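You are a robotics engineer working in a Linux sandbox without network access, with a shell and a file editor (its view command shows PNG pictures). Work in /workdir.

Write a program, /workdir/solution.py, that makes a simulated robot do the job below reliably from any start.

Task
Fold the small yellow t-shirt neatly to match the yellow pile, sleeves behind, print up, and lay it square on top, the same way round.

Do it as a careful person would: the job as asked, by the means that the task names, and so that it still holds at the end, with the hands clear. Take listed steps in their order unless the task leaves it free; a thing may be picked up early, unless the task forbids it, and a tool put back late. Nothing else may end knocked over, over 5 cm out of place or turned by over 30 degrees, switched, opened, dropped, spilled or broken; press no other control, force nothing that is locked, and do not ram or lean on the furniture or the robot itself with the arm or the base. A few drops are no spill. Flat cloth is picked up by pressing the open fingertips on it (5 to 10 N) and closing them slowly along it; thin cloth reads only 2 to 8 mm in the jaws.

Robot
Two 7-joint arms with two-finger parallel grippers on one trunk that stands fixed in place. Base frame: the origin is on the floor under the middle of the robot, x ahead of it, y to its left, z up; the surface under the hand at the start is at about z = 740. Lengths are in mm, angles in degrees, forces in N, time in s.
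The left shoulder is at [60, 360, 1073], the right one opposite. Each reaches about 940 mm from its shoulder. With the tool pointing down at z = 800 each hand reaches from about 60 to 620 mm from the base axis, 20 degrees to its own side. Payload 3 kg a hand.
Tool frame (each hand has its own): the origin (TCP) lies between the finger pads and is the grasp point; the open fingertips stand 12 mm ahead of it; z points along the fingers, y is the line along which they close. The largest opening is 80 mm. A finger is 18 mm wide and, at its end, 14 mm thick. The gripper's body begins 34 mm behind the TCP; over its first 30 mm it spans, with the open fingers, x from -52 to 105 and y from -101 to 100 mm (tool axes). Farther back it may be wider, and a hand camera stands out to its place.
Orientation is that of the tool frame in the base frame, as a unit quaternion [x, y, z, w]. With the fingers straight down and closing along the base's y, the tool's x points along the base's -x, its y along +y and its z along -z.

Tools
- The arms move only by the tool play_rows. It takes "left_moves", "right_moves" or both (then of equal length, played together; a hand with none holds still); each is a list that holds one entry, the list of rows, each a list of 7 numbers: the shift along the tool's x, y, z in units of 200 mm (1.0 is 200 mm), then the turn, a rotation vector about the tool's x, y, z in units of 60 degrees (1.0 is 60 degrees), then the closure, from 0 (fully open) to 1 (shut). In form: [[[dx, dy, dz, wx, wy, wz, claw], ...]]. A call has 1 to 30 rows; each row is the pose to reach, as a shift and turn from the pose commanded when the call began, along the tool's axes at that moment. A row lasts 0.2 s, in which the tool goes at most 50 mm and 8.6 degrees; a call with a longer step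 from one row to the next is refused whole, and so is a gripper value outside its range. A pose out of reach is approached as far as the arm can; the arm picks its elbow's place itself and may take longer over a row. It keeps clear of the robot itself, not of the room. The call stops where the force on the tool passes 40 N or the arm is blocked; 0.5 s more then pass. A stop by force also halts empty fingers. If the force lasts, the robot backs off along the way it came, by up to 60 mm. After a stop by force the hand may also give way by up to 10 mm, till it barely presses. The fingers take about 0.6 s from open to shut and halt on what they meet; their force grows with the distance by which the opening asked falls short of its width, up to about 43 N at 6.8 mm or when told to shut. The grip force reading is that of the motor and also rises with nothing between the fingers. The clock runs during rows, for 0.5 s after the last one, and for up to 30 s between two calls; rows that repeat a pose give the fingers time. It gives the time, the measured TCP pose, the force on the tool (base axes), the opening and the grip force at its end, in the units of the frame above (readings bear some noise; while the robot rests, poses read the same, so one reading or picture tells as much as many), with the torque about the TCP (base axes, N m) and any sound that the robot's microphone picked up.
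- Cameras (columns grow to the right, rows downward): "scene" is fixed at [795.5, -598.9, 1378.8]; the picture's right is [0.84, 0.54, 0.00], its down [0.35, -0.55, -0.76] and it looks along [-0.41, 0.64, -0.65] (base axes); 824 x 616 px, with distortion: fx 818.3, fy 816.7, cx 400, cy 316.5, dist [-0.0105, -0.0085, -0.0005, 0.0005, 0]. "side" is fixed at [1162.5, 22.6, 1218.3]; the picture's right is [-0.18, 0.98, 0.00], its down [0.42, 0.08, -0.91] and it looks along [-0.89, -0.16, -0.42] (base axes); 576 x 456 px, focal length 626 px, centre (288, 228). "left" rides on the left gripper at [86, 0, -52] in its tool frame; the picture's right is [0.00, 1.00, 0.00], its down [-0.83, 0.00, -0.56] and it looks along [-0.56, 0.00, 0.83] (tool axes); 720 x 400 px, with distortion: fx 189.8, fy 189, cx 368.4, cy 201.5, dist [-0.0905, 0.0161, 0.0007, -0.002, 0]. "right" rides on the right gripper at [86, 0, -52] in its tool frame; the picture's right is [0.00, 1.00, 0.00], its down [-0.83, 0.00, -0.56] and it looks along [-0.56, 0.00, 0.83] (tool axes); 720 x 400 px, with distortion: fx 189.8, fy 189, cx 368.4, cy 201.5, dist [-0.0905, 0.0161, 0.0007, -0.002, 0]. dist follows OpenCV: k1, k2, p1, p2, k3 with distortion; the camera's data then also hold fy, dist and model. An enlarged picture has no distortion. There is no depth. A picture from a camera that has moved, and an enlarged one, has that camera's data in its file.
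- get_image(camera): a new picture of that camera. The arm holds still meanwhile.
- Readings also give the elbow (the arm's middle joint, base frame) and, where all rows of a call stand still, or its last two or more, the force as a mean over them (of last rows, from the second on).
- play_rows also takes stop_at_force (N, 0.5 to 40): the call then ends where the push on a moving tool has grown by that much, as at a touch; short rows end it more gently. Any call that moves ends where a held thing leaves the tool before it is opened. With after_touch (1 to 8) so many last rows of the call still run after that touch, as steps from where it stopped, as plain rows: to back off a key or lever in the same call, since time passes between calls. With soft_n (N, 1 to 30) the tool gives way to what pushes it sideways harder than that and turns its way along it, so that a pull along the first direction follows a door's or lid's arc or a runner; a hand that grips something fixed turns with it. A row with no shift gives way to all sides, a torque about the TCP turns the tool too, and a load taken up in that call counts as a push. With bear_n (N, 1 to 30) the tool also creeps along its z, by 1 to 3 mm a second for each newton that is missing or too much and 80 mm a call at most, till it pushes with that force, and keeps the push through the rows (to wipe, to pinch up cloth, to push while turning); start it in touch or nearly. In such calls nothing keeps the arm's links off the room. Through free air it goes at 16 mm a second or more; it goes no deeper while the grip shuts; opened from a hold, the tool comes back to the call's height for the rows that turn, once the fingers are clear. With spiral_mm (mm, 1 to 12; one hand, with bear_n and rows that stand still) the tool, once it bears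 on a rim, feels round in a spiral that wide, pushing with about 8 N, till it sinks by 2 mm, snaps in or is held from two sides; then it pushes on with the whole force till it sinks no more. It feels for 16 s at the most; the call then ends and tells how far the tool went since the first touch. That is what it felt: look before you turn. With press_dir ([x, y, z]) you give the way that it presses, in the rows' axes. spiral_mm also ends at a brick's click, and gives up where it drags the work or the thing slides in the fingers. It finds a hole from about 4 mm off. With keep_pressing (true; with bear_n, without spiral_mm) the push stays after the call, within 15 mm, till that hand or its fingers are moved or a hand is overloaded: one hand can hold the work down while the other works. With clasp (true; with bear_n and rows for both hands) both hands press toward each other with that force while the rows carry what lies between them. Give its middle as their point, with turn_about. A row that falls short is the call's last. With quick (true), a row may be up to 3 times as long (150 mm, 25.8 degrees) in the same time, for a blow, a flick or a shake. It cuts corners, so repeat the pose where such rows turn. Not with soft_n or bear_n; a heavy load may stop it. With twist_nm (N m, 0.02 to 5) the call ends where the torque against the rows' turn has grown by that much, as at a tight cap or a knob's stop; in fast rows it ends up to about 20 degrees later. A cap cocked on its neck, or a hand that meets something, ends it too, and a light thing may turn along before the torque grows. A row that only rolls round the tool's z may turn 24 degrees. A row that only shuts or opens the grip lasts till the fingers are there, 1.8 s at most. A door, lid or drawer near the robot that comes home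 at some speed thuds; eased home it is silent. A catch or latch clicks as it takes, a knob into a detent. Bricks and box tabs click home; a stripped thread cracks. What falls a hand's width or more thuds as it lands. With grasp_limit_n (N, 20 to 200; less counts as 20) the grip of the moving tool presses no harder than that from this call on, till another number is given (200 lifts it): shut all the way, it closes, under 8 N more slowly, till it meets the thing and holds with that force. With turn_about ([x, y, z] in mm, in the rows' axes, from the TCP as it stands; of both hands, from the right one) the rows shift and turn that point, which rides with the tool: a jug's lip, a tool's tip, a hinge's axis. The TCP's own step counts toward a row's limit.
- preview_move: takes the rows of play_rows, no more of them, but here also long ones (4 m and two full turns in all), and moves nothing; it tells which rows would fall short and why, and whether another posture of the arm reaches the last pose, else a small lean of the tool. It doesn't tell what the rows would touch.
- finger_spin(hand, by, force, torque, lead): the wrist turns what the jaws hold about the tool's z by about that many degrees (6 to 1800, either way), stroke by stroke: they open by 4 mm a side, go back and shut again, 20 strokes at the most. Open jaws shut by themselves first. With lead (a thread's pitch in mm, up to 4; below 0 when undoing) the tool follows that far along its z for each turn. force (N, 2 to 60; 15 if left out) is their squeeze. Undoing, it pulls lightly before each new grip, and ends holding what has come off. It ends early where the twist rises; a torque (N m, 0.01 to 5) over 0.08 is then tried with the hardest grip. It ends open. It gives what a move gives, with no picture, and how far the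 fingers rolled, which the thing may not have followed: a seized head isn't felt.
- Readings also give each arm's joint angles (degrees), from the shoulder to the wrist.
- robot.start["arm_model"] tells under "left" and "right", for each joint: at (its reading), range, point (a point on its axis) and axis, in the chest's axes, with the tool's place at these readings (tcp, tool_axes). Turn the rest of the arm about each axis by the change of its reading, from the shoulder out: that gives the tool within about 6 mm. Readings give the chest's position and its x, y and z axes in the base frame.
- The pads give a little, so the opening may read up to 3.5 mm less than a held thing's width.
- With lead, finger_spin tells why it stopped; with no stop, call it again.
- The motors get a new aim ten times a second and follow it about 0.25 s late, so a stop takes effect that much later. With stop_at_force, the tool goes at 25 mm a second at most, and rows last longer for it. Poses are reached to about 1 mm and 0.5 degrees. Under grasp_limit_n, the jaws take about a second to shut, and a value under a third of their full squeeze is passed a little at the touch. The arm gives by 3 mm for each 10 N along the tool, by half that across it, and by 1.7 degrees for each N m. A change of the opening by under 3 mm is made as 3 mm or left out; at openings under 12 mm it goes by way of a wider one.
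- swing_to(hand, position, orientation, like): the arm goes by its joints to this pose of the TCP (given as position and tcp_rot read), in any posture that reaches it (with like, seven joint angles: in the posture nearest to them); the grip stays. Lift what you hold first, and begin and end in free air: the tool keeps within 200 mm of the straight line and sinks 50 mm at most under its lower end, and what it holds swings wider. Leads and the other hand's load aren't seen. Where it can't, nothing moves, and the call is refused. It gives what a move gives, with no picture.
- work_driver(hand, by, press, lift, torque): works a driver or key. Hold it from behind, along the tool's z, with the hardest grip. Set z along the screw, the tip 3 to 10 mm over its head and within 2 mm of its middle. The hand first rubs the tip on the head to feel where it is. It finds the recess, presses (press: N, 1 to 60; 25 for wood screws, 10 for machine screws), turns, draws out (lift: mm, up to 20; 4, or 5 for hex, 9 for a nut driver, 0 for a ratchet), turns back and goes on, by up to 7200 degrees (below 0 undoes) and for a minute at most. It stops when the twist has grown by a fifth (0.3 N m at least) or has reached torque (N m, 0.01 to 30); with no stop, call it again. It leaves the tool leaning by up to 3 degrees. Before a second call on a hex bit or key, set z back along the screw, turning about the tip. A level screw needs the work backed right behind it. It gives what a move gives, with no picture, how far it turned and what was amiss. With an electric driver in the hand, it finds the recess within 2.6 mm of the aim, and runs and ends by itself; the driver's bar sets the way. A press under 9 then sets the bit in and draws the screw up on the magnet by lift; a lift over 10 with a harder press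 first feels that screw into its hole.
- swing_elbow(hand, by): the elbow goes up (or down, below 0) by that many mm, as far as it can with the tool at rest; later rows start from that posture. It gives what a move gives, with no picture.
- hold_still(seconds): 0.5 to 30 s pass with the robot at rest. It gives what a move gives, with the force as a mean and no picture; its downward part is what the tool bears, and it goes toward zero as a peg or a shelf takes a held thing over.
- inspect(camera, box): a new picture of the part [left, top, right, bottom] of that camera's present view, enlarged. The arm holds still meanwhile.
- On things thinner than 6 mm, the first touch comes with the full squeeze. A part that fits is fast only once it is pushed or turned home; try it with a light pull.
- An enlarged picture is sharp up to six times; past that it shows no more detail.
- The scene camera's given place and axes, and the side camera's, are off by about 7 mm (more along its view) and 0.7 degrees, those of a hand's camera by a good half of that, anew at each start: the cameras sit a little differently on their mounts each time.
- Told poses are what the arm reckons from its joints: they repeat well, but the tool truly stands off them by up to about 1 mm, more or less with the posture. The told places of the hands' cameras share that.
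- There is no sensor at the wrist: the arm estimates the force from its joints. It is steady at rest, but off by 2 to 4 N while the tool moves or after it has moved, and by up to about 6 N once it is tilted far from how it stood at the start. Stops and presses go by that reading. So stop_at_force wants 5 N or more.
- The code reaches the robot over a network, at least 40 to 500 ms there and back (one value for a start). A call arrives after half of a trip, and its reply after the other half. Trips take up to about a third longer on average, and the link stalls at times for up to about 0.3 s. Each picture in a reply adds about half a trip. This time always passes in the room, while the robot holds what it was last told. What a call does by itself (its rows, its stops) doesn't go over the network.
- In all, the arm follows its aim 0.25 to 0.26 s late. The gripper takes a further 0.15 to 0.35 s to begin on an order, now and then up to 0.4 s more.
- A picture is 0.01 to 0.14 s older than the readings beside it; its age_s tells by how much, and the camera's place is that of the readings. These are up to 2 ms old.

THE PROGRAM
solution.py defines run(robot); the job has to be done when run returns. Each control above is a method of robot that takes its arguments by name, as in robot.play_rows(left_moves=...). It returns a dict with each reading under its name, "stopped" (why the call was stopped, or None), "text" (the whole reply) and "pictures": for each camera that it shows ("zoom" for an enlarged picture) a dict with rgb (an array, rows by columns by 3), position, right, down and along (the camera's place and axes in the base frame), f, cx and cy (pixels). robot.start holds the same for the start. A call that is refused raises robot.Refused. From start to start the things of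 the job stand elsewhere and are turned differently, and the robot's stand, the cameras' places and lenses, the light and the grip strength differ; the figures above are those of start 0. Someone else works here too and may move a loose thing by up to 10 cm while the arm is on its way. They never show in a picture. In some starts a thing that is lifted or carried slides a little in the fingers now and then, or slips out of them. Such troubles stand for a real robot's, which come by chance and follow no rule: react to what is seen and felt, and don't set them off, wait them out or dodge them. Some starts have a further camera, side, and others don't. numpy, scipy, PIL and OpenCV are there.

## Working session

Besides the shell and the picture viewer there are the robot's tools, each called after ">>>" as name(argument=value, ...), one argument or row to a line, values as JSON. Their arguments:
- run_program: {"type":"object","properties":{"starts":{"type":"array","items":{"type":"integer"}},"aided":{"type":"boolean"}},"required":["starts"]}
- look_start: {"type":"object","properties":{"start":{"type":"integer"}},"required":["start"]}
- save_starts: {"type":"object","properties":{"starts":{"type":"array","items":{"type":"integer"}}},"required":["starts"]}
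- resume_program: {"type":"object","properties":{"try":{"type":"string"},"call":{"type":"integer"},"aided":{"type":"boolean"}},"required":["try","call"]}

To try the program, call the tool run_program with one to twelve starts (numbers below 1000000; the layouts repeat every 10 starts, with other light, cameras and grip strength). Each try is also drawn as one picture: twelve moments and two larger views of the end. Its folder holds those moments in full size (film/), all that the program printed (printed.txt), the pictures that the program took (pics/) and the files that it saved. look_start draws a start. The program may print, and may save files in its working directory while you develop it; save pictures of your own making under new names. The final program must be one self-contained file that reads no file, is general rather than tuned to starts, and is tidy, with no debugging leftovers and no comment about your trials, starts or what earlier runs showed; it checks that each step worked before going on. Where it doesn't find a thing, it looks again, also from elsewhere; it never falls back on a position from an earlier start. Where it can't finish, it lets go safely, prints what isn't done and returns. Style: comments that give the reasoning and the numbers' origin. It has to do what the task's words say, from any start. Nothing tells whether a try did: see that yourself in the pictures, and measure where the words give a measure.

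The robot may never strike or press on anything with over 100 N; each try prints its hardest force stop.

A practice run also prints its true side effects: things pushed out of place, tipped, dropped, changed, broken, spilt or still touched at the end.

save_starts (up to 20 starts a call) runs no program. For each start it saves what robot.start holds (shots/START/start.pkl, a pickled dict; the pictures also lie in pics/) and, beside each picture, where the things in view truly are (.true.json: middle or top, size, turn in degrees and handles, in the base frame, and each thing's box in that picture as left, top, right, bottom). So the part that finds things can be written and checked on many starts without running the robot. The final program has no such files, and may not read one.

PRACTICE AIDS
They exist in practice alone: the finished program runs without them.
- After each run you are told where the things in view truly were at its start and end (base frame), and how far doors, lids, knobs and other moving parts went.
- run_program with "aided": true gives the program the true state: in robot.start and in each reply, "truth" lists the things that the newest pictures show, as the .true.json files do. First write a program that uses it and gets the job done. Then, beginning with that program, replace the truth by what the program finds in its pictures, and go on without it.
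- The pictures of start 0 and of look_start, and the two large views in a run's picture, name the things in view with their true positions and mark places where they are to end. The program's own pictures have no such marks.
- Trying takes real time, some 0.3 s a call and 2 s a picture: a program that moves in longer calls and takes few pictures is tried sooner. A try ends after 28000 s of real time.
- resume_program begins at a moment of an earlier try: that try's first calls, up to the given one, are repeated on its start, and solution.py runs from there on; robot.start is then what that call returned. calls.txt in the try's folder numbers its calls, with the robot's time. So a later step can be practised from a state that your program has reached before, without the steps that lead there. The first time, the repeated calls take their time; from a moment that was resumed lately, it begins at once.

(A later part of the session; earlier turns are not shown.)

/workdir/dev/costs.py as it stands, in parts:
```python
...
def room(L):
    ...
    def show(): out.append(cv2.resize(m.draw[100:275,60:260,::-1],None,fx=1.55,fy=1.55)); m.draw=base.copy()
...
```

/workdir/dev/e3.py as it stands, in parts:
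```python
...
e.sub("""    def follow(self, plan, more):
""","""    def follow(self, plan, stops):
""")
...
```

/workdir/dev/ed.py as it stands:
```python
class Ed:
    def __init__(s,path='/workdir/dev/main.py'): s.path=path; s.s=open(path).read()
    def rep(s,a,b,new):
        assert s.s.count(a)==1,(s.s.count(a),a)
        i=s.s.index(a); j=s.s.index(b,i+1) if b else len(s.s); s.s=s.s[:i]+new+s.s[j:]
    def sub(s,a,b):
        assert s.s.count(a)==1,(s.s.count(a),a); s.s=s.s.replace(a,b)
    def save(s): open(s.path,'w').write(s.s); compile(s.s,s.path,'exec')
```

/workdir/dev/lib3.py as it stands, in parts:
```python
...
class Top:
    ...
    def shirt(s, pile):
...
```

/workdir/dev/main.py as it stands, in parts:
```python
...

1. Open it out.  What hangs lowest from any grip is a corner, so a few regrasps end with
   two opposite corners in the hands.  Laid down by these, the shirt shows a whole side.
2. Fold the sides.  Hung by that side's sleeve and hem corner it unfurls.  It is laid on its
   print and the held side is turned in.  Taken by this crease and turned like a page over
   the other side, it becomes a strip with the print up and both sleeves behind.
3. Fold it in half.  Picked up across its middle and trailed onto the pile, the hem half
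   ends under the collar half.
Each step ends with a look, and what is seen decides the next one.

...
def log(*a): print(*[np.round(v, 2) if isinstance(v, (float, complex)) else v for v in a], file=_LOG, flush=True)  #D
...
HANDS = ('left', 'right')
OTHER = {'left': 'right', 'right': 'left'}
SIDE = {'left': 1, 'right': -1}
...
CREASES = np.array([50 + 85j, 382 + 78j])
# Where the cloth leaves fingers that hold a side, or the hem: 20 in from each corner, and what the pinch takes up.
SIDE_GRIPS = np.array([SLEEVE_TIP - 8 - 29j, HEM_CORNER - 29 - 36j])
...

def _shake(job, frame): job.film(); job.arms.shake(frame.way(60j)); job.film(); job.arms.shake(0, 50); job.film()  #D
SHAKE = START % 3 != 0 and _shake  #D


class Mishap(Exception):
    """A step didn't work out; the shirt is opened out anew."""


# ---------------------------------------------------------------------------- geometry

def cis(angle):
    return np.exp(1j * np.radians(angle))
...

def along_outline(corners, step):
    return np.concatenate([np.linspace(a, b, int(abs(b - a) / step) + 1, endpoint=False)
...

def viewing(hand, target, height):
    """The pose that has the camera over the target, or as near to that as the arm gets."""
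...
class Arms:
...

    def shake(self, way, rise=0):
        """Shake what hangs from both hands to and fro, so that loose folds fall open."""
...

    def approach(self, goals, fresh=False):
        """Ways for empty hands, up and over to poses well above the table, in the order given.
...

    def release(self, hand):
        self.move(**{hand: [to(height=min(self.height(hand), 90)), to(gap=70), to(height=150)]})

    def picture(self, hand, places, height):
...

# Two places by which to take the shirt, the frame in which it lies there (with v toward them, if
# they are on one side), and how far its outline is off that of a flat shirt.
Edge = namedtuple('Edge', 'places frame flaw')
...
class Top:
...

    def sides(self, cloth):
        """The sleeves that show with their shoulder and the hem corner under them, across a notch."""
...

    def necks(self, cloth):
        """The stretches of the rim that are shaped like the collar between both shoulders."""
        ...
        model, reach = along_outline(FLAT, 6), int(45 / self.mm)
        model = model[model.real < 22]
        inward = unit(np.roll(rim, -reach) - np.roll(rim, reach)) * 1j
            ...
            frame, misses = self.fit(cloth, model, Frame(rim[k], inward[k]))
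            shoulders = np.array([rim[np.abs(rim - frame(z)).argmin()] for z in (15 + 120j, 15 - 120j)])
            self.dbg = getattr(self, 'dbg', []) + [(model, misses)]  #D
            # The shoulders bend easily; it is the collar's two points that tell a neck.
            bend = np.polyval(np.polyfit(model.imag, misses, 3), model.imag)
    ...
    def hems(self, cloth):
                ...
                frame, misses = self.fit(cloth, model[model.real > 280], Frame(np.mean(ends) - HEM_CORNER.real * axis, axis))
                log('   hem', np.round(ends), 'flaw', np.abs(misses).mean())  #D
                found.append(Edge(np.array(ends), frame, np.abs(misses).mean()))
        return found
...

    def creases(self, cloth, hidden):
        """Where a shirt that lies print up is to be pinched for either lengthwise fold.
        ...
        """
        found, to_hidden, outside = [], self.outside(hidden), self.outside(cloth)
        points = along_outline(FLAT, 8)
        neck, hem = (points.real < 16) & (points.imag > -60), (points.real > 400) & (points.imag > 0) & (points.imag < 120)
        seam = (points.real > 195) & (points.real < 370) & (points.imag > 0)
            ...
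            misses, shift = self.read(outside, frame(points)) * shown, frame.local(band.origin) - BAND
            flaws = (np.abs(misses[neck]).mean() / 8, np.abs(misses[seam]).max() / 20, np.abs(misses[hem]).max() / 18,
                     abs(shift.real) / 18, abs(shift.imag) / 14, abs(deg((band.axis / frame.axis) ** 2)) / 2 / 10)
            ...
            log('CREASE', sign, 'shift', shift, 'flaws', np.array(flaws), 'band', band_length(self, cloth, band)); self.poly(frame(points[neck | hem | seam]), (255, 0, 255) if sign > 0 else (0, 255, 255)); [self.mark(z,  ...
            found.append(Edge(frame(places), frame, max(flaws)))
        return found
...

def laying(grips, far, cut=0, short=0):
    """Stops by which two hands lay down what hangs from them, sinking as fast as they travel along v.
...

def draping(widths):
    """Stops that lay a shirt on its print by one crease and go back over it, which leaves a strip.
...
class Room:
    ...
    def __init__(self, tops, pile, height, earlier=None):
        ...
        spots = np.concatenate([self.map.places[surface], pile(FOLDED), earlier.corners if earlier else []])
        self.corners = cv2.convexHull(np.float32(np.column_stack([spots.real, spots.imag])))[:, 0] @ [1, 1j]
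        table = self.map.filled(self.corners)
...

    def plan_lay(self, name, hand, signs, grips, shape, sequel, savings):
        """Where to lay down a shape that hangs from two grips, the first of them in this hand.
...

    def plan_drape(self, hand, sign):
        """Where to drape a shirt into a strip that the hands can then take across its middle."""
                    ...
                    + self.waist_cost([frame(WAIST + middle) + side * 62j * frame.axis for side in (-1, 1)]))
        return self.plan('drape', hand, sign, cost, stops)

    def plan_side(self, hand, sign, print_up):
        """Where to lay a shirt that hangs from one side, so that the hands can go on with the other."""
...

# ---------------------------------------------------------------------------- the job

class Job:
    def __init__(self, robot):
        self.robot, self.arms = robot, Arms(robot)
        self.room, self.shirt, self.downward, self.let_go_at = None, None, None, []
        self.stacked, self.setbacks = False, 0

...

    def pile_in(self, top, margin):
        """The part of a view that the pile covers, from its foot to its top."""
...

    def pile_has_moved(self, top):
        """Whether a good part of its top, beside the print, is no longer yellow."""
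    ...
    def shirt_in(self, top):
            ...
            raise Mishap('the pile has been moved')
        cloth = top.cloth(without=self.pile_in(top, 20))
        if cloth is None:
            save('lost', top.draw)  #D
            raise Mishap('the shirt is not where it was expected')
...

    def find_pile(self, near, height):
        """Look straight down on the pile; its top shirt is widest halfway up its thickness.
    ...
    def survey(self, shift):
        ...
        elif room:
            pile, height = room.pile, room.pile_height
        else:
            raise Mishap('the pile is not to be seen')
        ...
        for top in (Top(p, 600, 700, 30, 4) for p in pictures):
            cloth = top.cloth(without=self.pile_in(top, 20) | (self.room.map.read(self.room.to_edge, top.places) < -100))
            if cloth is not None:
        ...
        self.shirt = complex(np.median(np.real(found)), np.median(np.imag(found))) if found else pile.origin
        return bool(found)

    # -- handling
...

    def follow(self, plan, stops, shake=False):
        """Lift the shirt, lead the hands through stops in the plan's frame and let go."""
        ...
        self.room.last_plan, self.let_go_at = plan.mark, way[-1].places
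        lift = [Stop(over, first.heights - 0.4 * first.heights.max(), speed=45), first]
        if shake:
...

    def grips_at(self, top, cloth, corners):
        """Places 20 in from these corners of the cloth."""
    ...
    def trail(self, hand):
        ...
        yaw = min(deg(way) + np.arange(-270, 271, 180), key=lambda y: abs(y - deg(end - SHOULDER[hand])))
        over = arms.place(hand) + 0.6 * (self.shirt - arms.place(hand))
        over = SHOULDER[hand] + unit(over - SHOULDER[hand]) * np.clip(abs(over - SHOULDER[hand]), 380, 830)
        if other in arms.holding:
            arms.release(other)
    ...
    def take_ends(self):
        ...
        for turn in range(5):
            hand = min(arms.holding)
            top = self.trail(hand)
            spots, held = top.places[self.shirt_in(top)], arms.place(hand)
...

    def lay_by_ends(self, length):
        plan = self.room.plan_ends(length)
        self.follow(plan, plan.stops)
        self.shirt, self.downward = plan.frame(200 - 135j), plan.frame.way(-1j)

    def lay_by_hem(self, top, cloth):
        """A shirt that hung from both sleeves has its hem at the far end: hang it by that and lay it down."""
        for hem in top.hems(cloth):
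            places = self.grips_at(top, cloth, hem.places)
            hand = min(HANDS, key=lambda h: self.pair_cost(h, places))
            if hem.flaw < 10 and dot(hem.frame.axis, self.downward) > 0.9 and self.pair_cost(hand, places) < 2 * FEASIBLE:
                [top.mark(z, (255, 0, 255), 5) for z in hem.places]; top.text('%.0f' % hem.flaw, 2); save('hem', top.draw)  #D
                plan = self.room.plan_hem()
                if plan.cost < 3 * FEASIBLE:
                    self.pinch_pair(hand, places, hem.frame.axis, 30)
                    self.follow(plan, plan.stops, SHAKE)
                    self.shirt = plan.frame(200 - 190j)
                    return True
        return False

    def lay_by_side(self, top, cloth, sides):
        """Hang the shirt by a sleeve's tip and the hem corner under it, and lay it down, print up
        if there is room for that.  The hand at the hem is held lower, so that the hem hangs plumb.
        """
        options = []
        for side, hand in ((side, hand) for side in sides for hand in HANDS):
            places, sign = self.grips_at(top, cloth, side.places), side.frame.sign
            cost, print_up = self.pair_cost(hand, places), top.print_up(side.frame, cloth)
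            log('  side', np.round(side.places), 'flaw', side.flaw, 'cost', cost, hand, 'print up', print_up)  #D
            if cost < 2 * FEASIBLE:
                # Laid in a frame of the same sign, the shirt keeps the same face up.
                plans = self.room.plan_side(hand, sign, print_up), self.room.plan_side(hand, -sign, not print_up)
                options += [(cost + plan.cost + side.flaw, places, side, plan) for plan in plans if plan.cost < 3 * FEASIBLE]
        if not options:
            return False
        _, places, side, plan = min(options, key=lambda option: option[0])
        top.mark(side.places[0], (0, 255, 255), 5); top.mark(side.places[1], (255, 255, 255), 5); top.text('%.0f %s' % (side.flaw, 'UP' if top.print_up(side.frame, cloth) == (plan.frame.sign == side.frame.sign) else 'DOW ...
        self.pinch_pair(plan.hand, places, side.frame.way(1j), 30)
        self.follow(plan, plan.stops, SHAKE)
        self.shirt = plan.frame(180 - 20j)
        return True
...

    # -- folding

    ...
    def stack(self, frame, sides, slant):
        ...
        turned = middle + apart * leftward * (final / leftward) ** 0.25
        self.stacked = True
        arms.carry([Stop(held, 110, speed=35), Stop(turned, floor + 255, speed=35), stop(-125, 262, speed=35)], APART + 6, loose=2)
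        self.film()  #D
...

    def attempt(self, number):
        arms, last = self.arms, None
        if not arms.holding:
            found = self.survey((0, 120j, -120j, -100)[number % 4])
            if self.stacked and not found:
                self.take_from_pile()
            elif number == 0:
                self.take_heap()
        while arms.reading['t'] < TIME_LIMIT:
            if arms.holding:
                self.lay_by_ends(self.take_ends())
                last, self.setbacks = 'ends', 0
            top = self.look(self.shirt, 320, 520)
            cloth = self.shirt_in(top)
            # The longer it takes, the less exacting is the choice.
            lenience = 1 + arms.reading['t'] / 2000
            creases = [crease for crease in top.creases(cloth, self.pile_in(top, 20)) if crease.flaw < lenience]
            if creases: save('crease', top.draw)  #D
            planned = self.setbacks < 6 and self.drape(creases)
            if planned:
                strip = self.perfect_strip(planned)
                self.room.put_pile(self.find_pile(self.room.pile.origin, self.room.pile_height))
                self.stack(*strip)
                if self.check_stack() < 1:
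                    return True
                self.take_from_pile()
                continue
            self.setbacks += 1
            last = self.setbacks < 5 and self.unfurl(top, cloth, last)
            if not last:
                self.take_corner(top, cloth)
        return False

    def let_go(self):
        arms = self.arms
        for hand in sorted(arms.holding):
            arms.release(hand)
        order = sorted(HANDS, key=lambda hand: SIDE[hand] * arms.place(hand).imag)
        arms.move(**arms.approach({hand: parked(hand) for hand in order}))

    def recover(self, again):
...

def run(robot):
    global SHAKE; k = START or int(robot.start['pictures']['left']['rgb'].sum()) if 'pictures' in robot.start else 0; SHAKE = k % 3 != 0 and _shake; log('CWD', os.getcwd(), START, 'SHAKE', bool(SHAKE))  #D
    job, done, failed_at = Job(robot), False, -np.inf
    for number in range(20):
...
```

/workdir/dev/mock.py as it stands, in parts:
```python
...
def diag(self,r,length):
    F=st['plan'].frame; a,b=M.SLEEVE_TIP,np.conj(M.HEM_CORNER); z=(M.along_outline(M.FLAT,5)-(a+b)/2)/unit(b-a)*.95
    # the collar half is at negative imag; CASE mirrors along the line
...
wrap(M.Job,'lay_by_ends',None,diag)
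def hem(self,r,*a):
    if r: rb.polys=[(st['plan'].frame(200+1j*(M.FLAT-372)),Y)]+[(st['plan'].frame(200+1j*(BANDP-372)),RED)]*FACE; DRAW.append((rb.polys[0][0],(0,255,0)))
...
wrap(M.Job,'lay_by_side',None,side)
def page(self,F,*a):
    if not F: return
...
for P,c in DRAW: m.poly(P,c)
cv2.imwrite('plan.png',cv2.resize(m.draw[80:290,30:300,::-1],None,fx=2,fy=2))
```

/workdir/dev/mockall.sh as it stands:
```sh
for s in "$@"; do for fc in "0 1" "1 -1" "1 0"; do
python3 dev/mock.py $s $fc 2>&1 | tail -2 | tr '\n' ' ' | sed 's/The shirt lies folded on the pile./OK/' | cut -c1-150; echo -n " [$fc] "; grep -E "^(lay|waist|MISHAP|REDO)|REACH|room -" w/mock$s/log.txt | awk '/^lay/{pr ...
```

View /workdir/w/m.png

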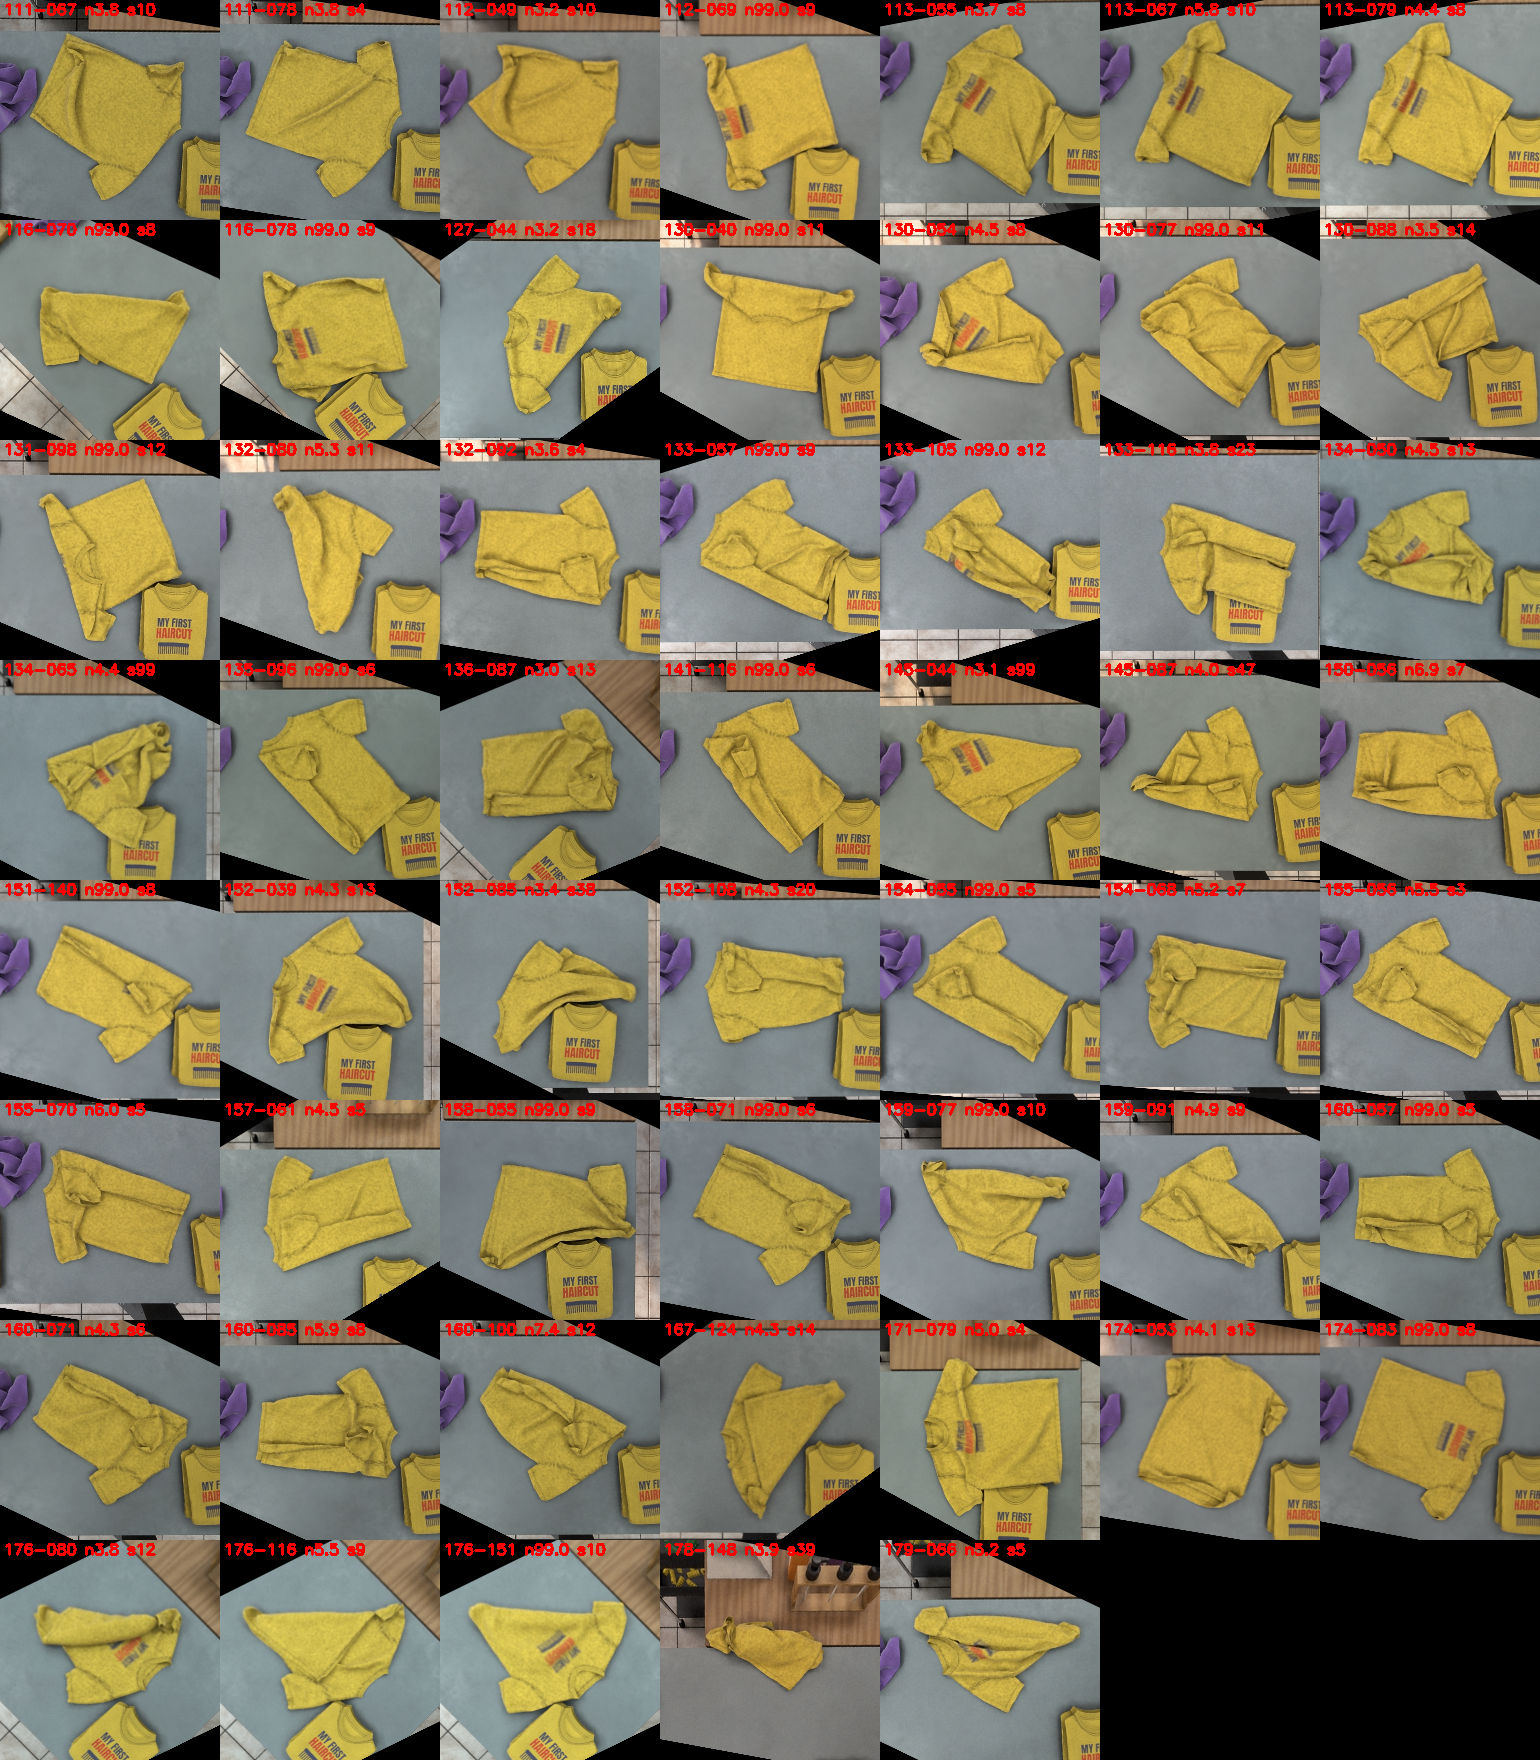

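```bash
cd /workdir/dev; cat > /tmp/e.py <<'EOF'
from ed import Ed
e=Ed()
e.rep('1. Open it out.','Each step ends with','''1. Open it out.  What hangs lowest from any grip is a corner, so a few regrasps end with
   two opposite corners in the hands.  Laid down by these, the shirt shows its shoulders or
   its hem.  Hung by the shoulders and then by the hem, it comes to lie flat, print up.
2. Fold the sides.  Pinched at both ends of one lengthwise fold and draped to and fro, it
   becomes a strip with the print up and both sleeves behind.
3. Fold it in half.  Picked up across its middle and trailed onto the pile, the hem half
   ends under the collar half.
''')
e.rep("# Where the cloth leaves fingers that hold a side","WAIST =",'''# Where the cloth leaves fingers that hold an end: 20 in from its rim, and what the pinch takes up.
GRIPS = {'neck': 57 + 116j, 'hem': HEM_CORNER - 30 - 16j}
''')
e.rep("\n\ndef _shake","class Mishap","\n\n")
e.rep("    global SHAKE;","    job, done, failed_at","")
e.rep("    def shake(self","    def approach(","")
e.sub('''def along_outline(''','''def pair(place):
    return np.array([place, np.conj(place)])


def convex_hull(places):
    return cv2.convexHull(np.float32(np.column_stack([places.real, places.imag])))[:, 0] @ [1, 1j]


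def along_outline(''')
e.sub("self.corners = cv2.convexHull(np.float32(np.column_stack([spots.real, spots.imag])))[:, 0] @ [1, 1j]","self.corners = convex_hull(spots)")
e.sub('''    def release(self, hand):
        self.move(**{hand: [to(height=min(self.height(hand), 90)), to(gap=70), to(height=150)]})
''','''    def release(self, hand):
        self.move(**{hand: [to(gap=70), self.rise(hand)]})
''')
e.sub('''# Two places by which to take the shirt, the frame in which it lies there (with v toward them, if
# they are on one side), and how far its outline is off that of a flat shirt.''','''# Two places by which to take the shirt, the frame in which it lies there (with v toward the
# first place), and how far its outline is off that of a flat shirt.''')
e.rep("    def sides(self, cloth):","    def necks(","")
e.sub("for z in (15 + 120j, 15 - 120j)])","for z in pair(22 + 122j)])")
e.sub("            self.dbg = getattr(self, 'dbg', []) + [(model, misses)]  #D\n","")
e.sub("model = model[model.real < 22]","model = model[model.real < 17]")
e.sub('''                log('   hem', np.round(ends), 'flaw', np.abs(misses).mean())  #D
                found.append(Edge(np.array(ends), frame, np.abs(misses).mean()))''','''                log('   hem', np.round(ends), 'flaw', np.abs(misses).mean())  #D
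                found.append(Edge(np.array(sorted(ends, key=lambda end: -frame.local(end).imag)), frame, np.abs(misses).mean()))''')
e.sub('''    def creases(self, cloth, hidden):''','''    def creases(self, cloth, to_hidden):''')
e.sub("found, to_hidden, outside = [], self.outside(hidden), self.outside(cloth)","found, outside = [], self.outside(cloth)")
e.sub("neck, hem = (points.real < 16) & (points.imag > -60)","neck, hem = (points.real < 22) & (points.imag > -60)")
e.sub("flaws = (np.abs(misses[neck]).mean() / 8,","flaws = (np.abs(misses[neck]).mean() / 7,")
e.sub('''            found.append(Edge(frame(places), frame, max(flaws)))''','''            if self.read(outside, frame(places)).max() < -10:
                found.append(Edge(frame(places), frame, max(flaws)))''')
e.rep("def laying(","def draping(",'''def laying(half, depth, cut=0, short=0):
    """Stops by which two hands lay down what hangs `depth` below them, sinking as fast as they travel.

    They end at 200 + half and 200 - half, having come along v.  Beginning late by `cut` crumples
    that much of the far end; `short` lets that much of the near end fall.
    """
    grips, way = 200 + np.array([half, -half]), depth + 30 - cut
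    stops = [Stop(grips - 1j * way, np.full(2, depth + 60), speed=48)]
    for remaining, speed in ((way, 25), (70, 34), (short, 25)):
        height = np.interp(remaining, [0, 70, way], [28, 65, min(depth + 10, way)])
        stops.append(Stop(grips - 1j * remaining, np.full(2, height), -1j * np.interp(remaining, [0, 140], [20, 0]), 0, speed))
    return stops


''')
e.rep("    def plan_lay(self","    def plan_drape(",'''    def plan_lay(self, name, hand, signs, half, shape, sequel, savings):
        """Where to lay down a shape that hangs from 200 + half, in this hand, and 200 - half.

        `sequel` gives the cost of what comes next from the frame in which it will lie.  Where the
        arms can't reach far enough, one of the savings (cut, short) shortens their way.
        """
        depth, plans = -shape.imag.min(), []
        for cut, short in savings:
            penalty, stops = cut / 30 + short / 40, laying(half, depth, cut, short)
            if plans and min(plan.cost for plan in plans) < penalty + 1:
                break

            def cost(frame):
                return (penalty + self.cloth_cost(frame, clipped(shape, cut - depth, 30 - short))
                        + self.way_cost(frame, hand, [stops[0], stops[-1]]) + sequel(frame))
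            plans += [self.plan(name, hand, sign, cost, stops) for sign in signs]
        log('  plans', name, hand, signs, [round(p.cost, 1) for p in plans])  #D
        return min(plans, key=lambda plan: plan.cost)

    def either_way_cost(self, frame, places, closing=None):
        """For pinching two places with whichever hands suit them; a miss costs no more than a new try."""
        costs = [self.pair_cost([frame(z) for z in order], closing) for order in (places, places[::-1])]
        return np.minimum(np.minimum(*costs), 3 * FEASIBLE)

    def plan_ends(self, length):
        """Where to lay a shirt that hangs from its longest stretch.

        Its shoulders will lie aslant, one way or the other, or else its hem will lie at the far end.
        """
        half = 0.48 * min(length, 460)
        shape = 200 + np.array([-half, half, 145 - 310j, -145 - 310j])
        pairs = 200 + np.array([[180 - 110j, -255j], [-180 - 110j, -255j], [135 - 295j, -135 - 295j]])
        return self.plan_lay('ends', 'left', [1, -1], half, shape,
                             lambda frame: sum(self.either_way_cost(frame, places) for places in pairs) / 2, [(0, 0), (70, 0)])

    def plan_flat(self, end, hand, turn_over, print_up):
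        """Where to lay a shirt that hangs from one end, so that the hands can go on with it."""
        def hanging(z):
            return 200 + 1j * (z - GRIPS[end].real if end == 'hem' else GRIPS[end].real - z)

        def sequel(frame):
            hem = self.either_way_cost(frame, hanging(pair(HEM_CORNER - 14 - 14j)))
            if end == 'neck':
                return hem + (2 if print_up else 3.5)
            if not print_up:
                return hem + 6
            return np.minimum(*[self.either_way_cost(frame, hanging(crease), frame.axis) for crease in pair(CREASES)])
        # The grip at +v comes to 200 + half at the neck and to 200 - half at the hem.
        return self.plan_lay(end, hand if end == 'neck' else OTHER[hand], [-1 if turn_over else 1], GRIPS[end].imag,
                             hanging(FLAT), sequel, [(0, 0), (25, 60 if end == 'neck' else 0)])

''')
e.rep("    def plan_side(","# ---------------------------------------------------------------------------- the job","")
e.sub('''        return self.plan('drape', hand, sign, cost, stops)
''','''        return self.plan('drape', hand, sign, cost, stops)

''')
e.sub('''        self.room, self.shirt, self.downward, self.let_go_at = None, None, None, []
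        self.stacked, self.setbacks = False, 0''','''        self.room, self.shirt, self.let_go_at, self.pile_covered = None, None, [], False
        # What the shirt was last laid down by, which way its hem should lie since, and how many
        # lays and mishaps there have been since it was opened out.
        self.laid_by, self.hemward, self.setbacks = None, 0, 0''')
e.rep("    def pile_in(self","    def pile_has_moved(",'''    def to_pile(self, top):
        """Distance from the part of a view that the pile covers, from its foot to its top."""
        foot = self.room.pile(FOLDED)
        scale = (top.camera_height - top.height) / (top.camera_height - self.room.pile_height)
        return top.outside(top.filled(convex_hull(np.append(foot, top.camera + scale * (foot - top.camera)))))

''')
e.rep("        cloth = top.cloth(without=self.pile_in(top, 20))\n        if cloth is None:\n            save('lost'","    def find_pile(",'''        # The pile's lower shirts stick out by up to 25, so that near it only what joins the shirt counts.
        to_pile = self.to_pile(top)
        core = top.cloth(without=to_pile < 25)
        if core is None:
            save('lost', top.draw)  #D
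            raise Lost('the shirt is not where it was expected')
        cloth = top.cloth(without=(to_pile < 4) | (top.outside(core) > 22))
        self.shirt = top.places[cloth].mean()
        return cloth

''')
e.sub('''class Mishap(Exception):
    """A step didn't work out; the shirt is opened out anew."""
''','''class Mishap(Exception):
    """A step didn't work out; the shirt is opened out anew."""


class Lost(Mishap):
    """No part of the shirt shows beside the pile."""
''')
e.sub('''            pile, height = room.pile, room.pile_height
''','''            pile, height, self.pile_covered = room.pile, room.pile_height, True
''')
e.sub("cloth = top.cloth(without=self.pile_in(top, 20) | (self.room","cloth = top.cloth(without=(self.to_pile(top) < 25) | (self.room")
e.sub("        return bool(found)\n","")
e.sub("    def follow(self, plan, stops, shake=False):","    def follow(self, plan, stops):")
e.rep("        lift = [Stop(over","    def grips_at(",'''        self.arms.carry([Stop(over, 0.6 * first.heights, speed=45)] + way, loose=1)

''')
e.rep("    def lay_by_ends(","    # -- folding",'''    def lay_by_ends(self, length):
        plan = self.room.plan_ends(length)
        self.follow(plan, plan.stops)
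        self.shirt, self.laid_by, self.hemward, self.setbacks = plan.frame(200 - 135j), 'ends', plan.frame.way(-1j), 0

    def ends_shown(self, top, cloth):
        """The neck and the hem, where they show.  A true neck's flaw is under 3, or little more if
        the print is under it; other edges begin at 3.  Many an edge looks like a hem, so that
        must lie where the neck or the last lay says it does.
        """
        bands = top.bands(cloth)
        necks = [neck for neck in sorted(top.necks(cloth), key=lambda neck: neck.flaw)
                 if neck.flaw < (5 if any(abs(band.origin - neck.frame(BAND)) < 22 for band in bands) else 3.2)][:1]
        hems = [hem for hem in top.hems(cloth) if hem.flaw < 11 and (
            dot(hem.frame.axis, self.hemward) > 0.9 or any(abs(hem.frame.origin - neck.frame.origin) < 50 for neck in necks))]
        return [('neck', neck) for neck in necks] + [('hem', hem) for hem in hems]

    def flatten(self, top, cloth):
        """Hang the shirt by its shoulders or its hem and lay it down; False if neither can be taken.

        The far end comes to lie flat.  The held end does too, unless the shirt is turned over.
        """
        options = []
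        for end, edge in self.ends_shown(top, cloth):
            places = self.grips_at(top, cloth, edge.places)
            # Laid by both sleeves, the shirt has its top folded over, and the print tells nothing.
            print_up = top.print_up(edge.frame, cloth) or (end, self.laid_by) == ('hem', 'ends')
            for hand in HANDS:
                cost = self.pair_cost(hand, places)
                log('  end', end, np.round(places), 'flaw', edge.flaw, 'cost', cost, hand, 'print up', print_up)  #D
                for turn_over in (False, True) if cost < 3 * FEASIBLE else ():
                    plan = self.room.plan_flat(end, hand, turn_over, print_up != turn_over)
                    merit = cost + plan.cost + 0.5 * turn_over + 0.1 * edge.flaw + (end == self.laid_by)
                    options += [(merit, end, hand, places, edge, plan)] * (plan.cost < 5 * FEASIBLE)
        if not options:
            return False
        _, end, hand, places, edge, plan = min(options, key=lambda option: option[0])
        [top.mark(z, (255, 255, 255), 5) for z in places]; top.text('%.1f %s%s' % (edge.flaw, 'UP' if top.print_up(edge.frame, cloth) else 'DOWN', ' turn' * (plan.frame.sign < 0)), 2); save(end, top.draw)  #D
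        self.pinch_pair(hand, places, edge.frame.axis, 30)
        self.follow(plan, plan.stops)
        self.shirt, self.laid_by, self.hemward = plan.frame(200 - 170j), end, plan.frame.way(1j if end == 'hem' else -1j)
        return True

''')
e.sub("        self.stacked = True\n","        self.pile_covered = True\n")
e.rep("    def attempt(self, number):","def run(robot)",'''    def attempt(self, number):
        arms = self.arms
        if not arms.holding:
            self.survey((0, 120j, -120j, -100)[number % 4])
            if number == 0:
                self.take_heap()
        while arms.reading['t'] < TIME_LIMIT:
            if arms.holding:
                self.lay_by_ends(self.take_ends())
            top = self.look(self.shirt, 320, 520)
            try:
                cloth = self.shirt_in(top)
            except Lost:
                if not self.pile_covered or abs(self.shirt - self.room.pile.origin) > 250:
                    raise
                self.take_from_pile()
                continue
            # The longer it takes, the less exacting is the choice.
            lenience = 1 + arms.reading['t'] / 2000
            creases = [crease for crease in top.creases(cloth, self.to_pile(top)) if crease.flaw < lenience]
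            if creases: save('crease', top.draw)  #D
            planned = self.setbacks < 7 and self.drape(creases)
            if planned:
                strip = self.perfect_strip(planned)
                self.room.put_pile(self.find_pile(self.room.pile.origin, self.room.pile_height))
                self.stack(*strip)
                if self.check_stack() < 1:
                    return True
                self.take_from_pile()
                continue
            self.setbacks += 1
            if self.setbacks > 5 or not self.flatten(top, cloth):
                self.take_corner(top, cloth)
        return False

    def let_go(self):
        """Put the shirt back where it last lay, and take the hands away."""
        arms = self.arms
        for hand in sorted(arms.holding, key=lambda h: -abs(self.shirt - SHOULDER[h])):
            if len(arms.holding) == 1 and arms.height(hand) > 120:
                arms.move(**arms.approach({OTHER[hand]: parked(OTHER[hand])}))
                arms.move(**{hand: [to(within_reach(hand, self.shirt)), to(height=110)]})
            arms.release(hand)
        order = sorted(HANDS, key=lambda hand: SIDE[hand] * arms.place(hand).imag)
        arms.move(**arms.approach({hand: parked(hand) for hand in order}))

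    def recover(self, again):
        """After a mishap a hand that still holds the shirt goes on with it, unless that has just failed."""
        self.arms.take_stock()
        self.setbacks += 1
        if self.room and self.room.last_plan:
            self.room.failed_plans.append(self.room.last_plan)
        if again:
            try:
                self.let_go()
            except Mishap:
                self.arms.take_stock()


''')
e.sub('''def viewing(''','''def within_reach(hand, place):
    return SHOULDER[hand] + unit(place - SHOULDER[hand]) * np.clip(abs(place - SHOULDER[hand]), 380, 820)


def viewing(''')
e.sub('''        over = arms.place(hand) + 0.6 * (self.shirt - arms.place(hand))
        over = SHOULDER[hand] + unit(over - SHOULDER[hand]) * np.clip(abs(over - SHOULDER[hand]), 380, 830)
''','''        over = within_reach(hand, arms.place(hand) + 0.6 * (self.shirt - arms.place(hand)))
''')
e.sub("            hand = min(arms.holding)\n","            hand = min(arms.holding, key=lambda h: abs(arms.place(h) - SHOULDER[h]))\n")
e.save()
EOF
PYTHONPATH=/workdir/dev python3 /tmp/e.py; grep -n "pile_in\|SIDE_GRIPS\|HEM_GRIPS\|stacked\|SHAKE\|downward\|pair\b" main.py | cut -c1-150; sed -n 50,68p main.py; python3 -m pyflakes main.py 2>&1 | head
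```

```text
94:def pair(place):
427:            # Short chords, so that the span hardly changes while the pair turns.
593:            shoulders = np.array([rim[np.abs(rim - frame(z)).argmin()] for z in pair(22 + 122j)])
940:            hem = self.either_way_cost(frame, hanging(pair(HEM_CORNER - 14 - 14j)))
945:            return np.minimum(*[self.either_way_cost(frame, hanging(crease), frame.axis) for crease in pair(CREASES)])
1073:    def pinch_pair(self, hand, places, closing, slack=0):
1214:        self.pinch_pair(hand, places, edge.frame.axis, 30)
1235:        self.pinch_pair(plan.hand, crease.places, crease.frame.way(1j))
# Where the cloth leaves fingers that hold an end: 20 in from its rim, and what the pinch takes up.
GRIPS = {'neck': 57 + 116j, 'hem': HEM_CORNER - 30 - 16j}
WAIST = 208                    # u of the cross fold: the pile's length, less the collar's points
# A folded shirt of the pile, about its middle: its red line, its size and its thickness.
PILE_BAND, PILE_LENGTH, PILE_WIDTH, LAYER = 27, 222, 183, 21

APART = 16                     # lean by which two hands make room for each other's wrists
FEASIBLE = 7                   # a plan that costs more breaks a limit of the arms or the table
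TIME_LIMIT = 1500              # s; no new attempt is begun after this
TIME_LIMIT = 380  #D


class Mishap(Exception):
    """A step didn't work out; the shirt is opened out anew."""


class Lost(Mishap):
    """No part of the shirt shows beside the pile."""
python3.13: No module named pyflakes
```

```bash
cd /workdir/dev; cat > /tmp/e.py <<'EOF'
from ed import Ed
m=Ed('/workdir/dev/mock.py')
m.rep("def hem(self,r,*a):","def page(","""def flat(self,r,*a):
    if not r: return
    P=st['plan']; end=self.laid_by; g=M.GRIPS[end].real; h=lambda z:P.frame(200+1j*(z-g if end=='hem' else g-z))
    st['face']=st.get('face',FACE)!=(P.frame.sign<0); S=M.FLAT if end=='hem' else np.maximum(M.FLAT.real,45)+1j*M.FLAT.imag
    rb.polys=[(h(S),Y)]+[(h(BANDP),RED)]*st['face']; DRAW.append((rb.polys[0][0],(0,255,0) if end=='hem' else (255,0,0)))
wrap(M.Job,'flatten',None,flat)
""")
m.sub("    F=st['plan'].frame; a,b=","    st.pop('face',0); F=st['plan'].frame; a,b=")
m.sub("cv2.imwrite('plan.png'","cv2.imwrite('/workdir/w/plan_%d_%d_%d.png'%(S,FACE,CASE),cv2.resize(m.draw[100:275,60:260,::-1],None,fx=2,fy=2)); cv2.imwrite('plan.png'")
m.save()
EOF
PYTHONPATH=/workdir/dev python3 /tmp/e.py; cd /workdir; sed -i 's/v%s s%s; ", $2,$3,substr($4,1,1),$10,$12/%s v%s s%s; ", $2,$3,substr($4,1,1),$7,$10,$12/' dev/mockall.sh; rm -f w/plan_*; (bash dev/mockall.sh 40 43 > w/a.txt &  bash dev/mockall.sh 46 42 > w/b.txt; wait); cat w/a.txt w/b.txt; python3 dev/mont.py 3 500 w/plan_4[0236]_*.png
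```

```text
OK 40 cpu 10.8 robot 165 
 [0 1] ends 1.36 l -1 v-340.0 s0.0; neck 2.7 l -1 v-375.0 s0.0; hem 0.4 l 1 v-415.0 s0.0; drape 1.37 r -1 v-250.0 s-235.0; waist cost 0.69; 
OK 40 cpu 9.5 robot 174 
 [1 -1] ends 1.36 l -1 v-340.0 s0.0; neck 2.55 l 1 v-375.0 s0.0; hem 1.19 r 1 v-415.0 s0.0; drape 0.89 l 1 v-250.0 s-235.0; waist cost 0.34; 
OK 40 cpu 8.4 robot 144 
 [1 0] ends 1.36 l -1 v-340.0 s0.0; hem 0.4 l 1 v-415.0 s0.0; drape 1.37 r -1 v-250.0 s-235.0; waist cost 0.69; 
Not done: the shirt is not folded and on the pile. 43 cpu 32.8 robot 394 
 [0 1] ends 10.35 l 1 v-340.0 s0.0; neck 11.37 r -1 v-375.0 s0.0; hem 12.06 r -1 v-415.0 s0.0; hem 12.05 l 1 v-415.0 s0.0; hem 12.05 l 1 v-415.0 s0.0; hem 12.05 l 1 v-415.0 s0.0; ends 10.35 l 1 v-340.0 s0.0; neck 11.37 r -1 v-375.0 s0.0; hem 12.06 r -1 v-415.0 s0.0; hem 12.05 l 1 v-415.0 s0.0; hem 12.05 l 1 v-415.0 s0.0; hem 12.05 l 1 
Not done: the shirt is not folded and on the pile. 43 cpu 43.7 robot 397 
 [1 -1] ends 10.35 l 1 v-340.0 s0.0; neck 11.89 r 1 v-350.0 s-60.0; hem 11.0 l 1 v-415.0 s0.0; neck 11.89 r 1 v-350.0 s-60.0; hem 11.0 l 1 v-415.0 s0.0; neck 11.89 r 1 v-350.0 s-60.0; ends 10.35 l 1 v-340.0 s0.0; neck 11.89 r 1 v-350.0 s-60.0; hem 11.0 l 1 v-415.0 s0.0; neck 11.89 r 1 v-350.0 s-60.0; hem 11.0 l 1 v-415.0 s0.0; neck 11.8
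Not done: the shirt is not folded and on the pile. 43 cpu 29.8 robot 393 
 [1 0] ends 10.35 l 1 v-340.0 s0.0; hem 12.06 r -1 v-415.0 s0.0; hem 12.05 l 1 v-415.0 s0.0; hem 12.05 l 1 v-415.0 s0.0; hem 12.05 l 1 v-415.0 s0.0; hem 12.05 l 1 v-415.0 s0.0; ends 10.35 l 1 v-340.0 s0.0; hem 12.06 r -1 v-415.0 s0.0; hem 12.05 l 1 v-415.0 s0.0; hem 12.05 l 1 v-415.0 s0.0; hem 12.05 l 1 v-415.0 s0.0; hem 12.05 l 1 v-41
OK 46 cpu 9.5 robot 169 
 [0 1] ends 8.11 l 1 v-340.0 s0.0; neck 9.61 r 1 v-350.0 s-60.0; hem 14.34 l -1 v-415.0 s0.0; drape 20.22 r -1 v-250.0 s-235.0; waist cost 8.08; 
Not done: the shirt is not folded and on the pile. 46 cpu 36.1 robot 414 
 [1 -1] ends 8.11 l 1 v-340.0 s0.0; neck 8.11 r 1 v-350.0 s-60.0; hem 16.48 l -1 v-415.0 s0.0; hem 16.15 r 1 v-415.0 s0.0; hem 16.15 r 1 v-415.0 s0.0; hem 16.15 r 1 v-415.0 s0.0; ends 8.11 l 1 v-340.0 s0.0; neck 8.11 r 1 v-350.0 s-60.0; hem 16.48 l -1 v-415.0 s0.0; hem 16.15 r 1 v-415.0 s0.0; hem 16.15 r 1 v-415.0 s0.0; hem 16.15 r 1 v-
Not done: the shirt is not folded and on the pile. 46 cpu 43.1 robot 403 
 [1 0] ends 8.11 l 1 v-340.0 s0.0; hem 14.13 r 1 v-390.0 s0.0; hem 14.13 r 1 v-390.0 s0.0; hem 14.13 r 1 v-390.0 s0.0; hem 14.13 r 1 v-390.0 s0.0; hem 14.13 r 1 v-390.0 s0.0; ends 8.11 l 1 v-340.0 s0.0; hem 14.13 r 1 v-390.0 s0.0; hem 14.13 r 1 v-390.0 s0.0; hem 14.13 r 1 v-390.0 s0.0; hem 14.13 r 1 v-390.0 s0.0; hem 14.13 r 1 v-390.0 
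OK 42 cpu 8.7 robot 167 
 [0 1] ends 1.97 l -1 v-340.0 s0.0; neck 2.93 l -1 v-375.0 s0.0; hem 1.53 l 1 v-415.0 s0.0; drape 4.54 r -1 v-250.0 s-235.0; waist cost 3.15; 
OK 42 cpu 10.6 robot 174 
 [1 -1] ends 1.97 l -1 v-340.0 s0.0; neck 2.98 l 1 v-375.0 s0.0; hem 3.9 r 1 v-415.0 s0.0; drape 5.54 l 1 v-250.0 s-235.0; waist cost 0.67; 
OK 42 cpu 6.8 robot 144 
 [1 0] ends 1.97 l -1 v-340.0 s0.0; hem 1.53 l 1 v-415.0 s0.0; drape 4.54 r -1 v-250.0 s-235.0; waist cost 3.15; 
```

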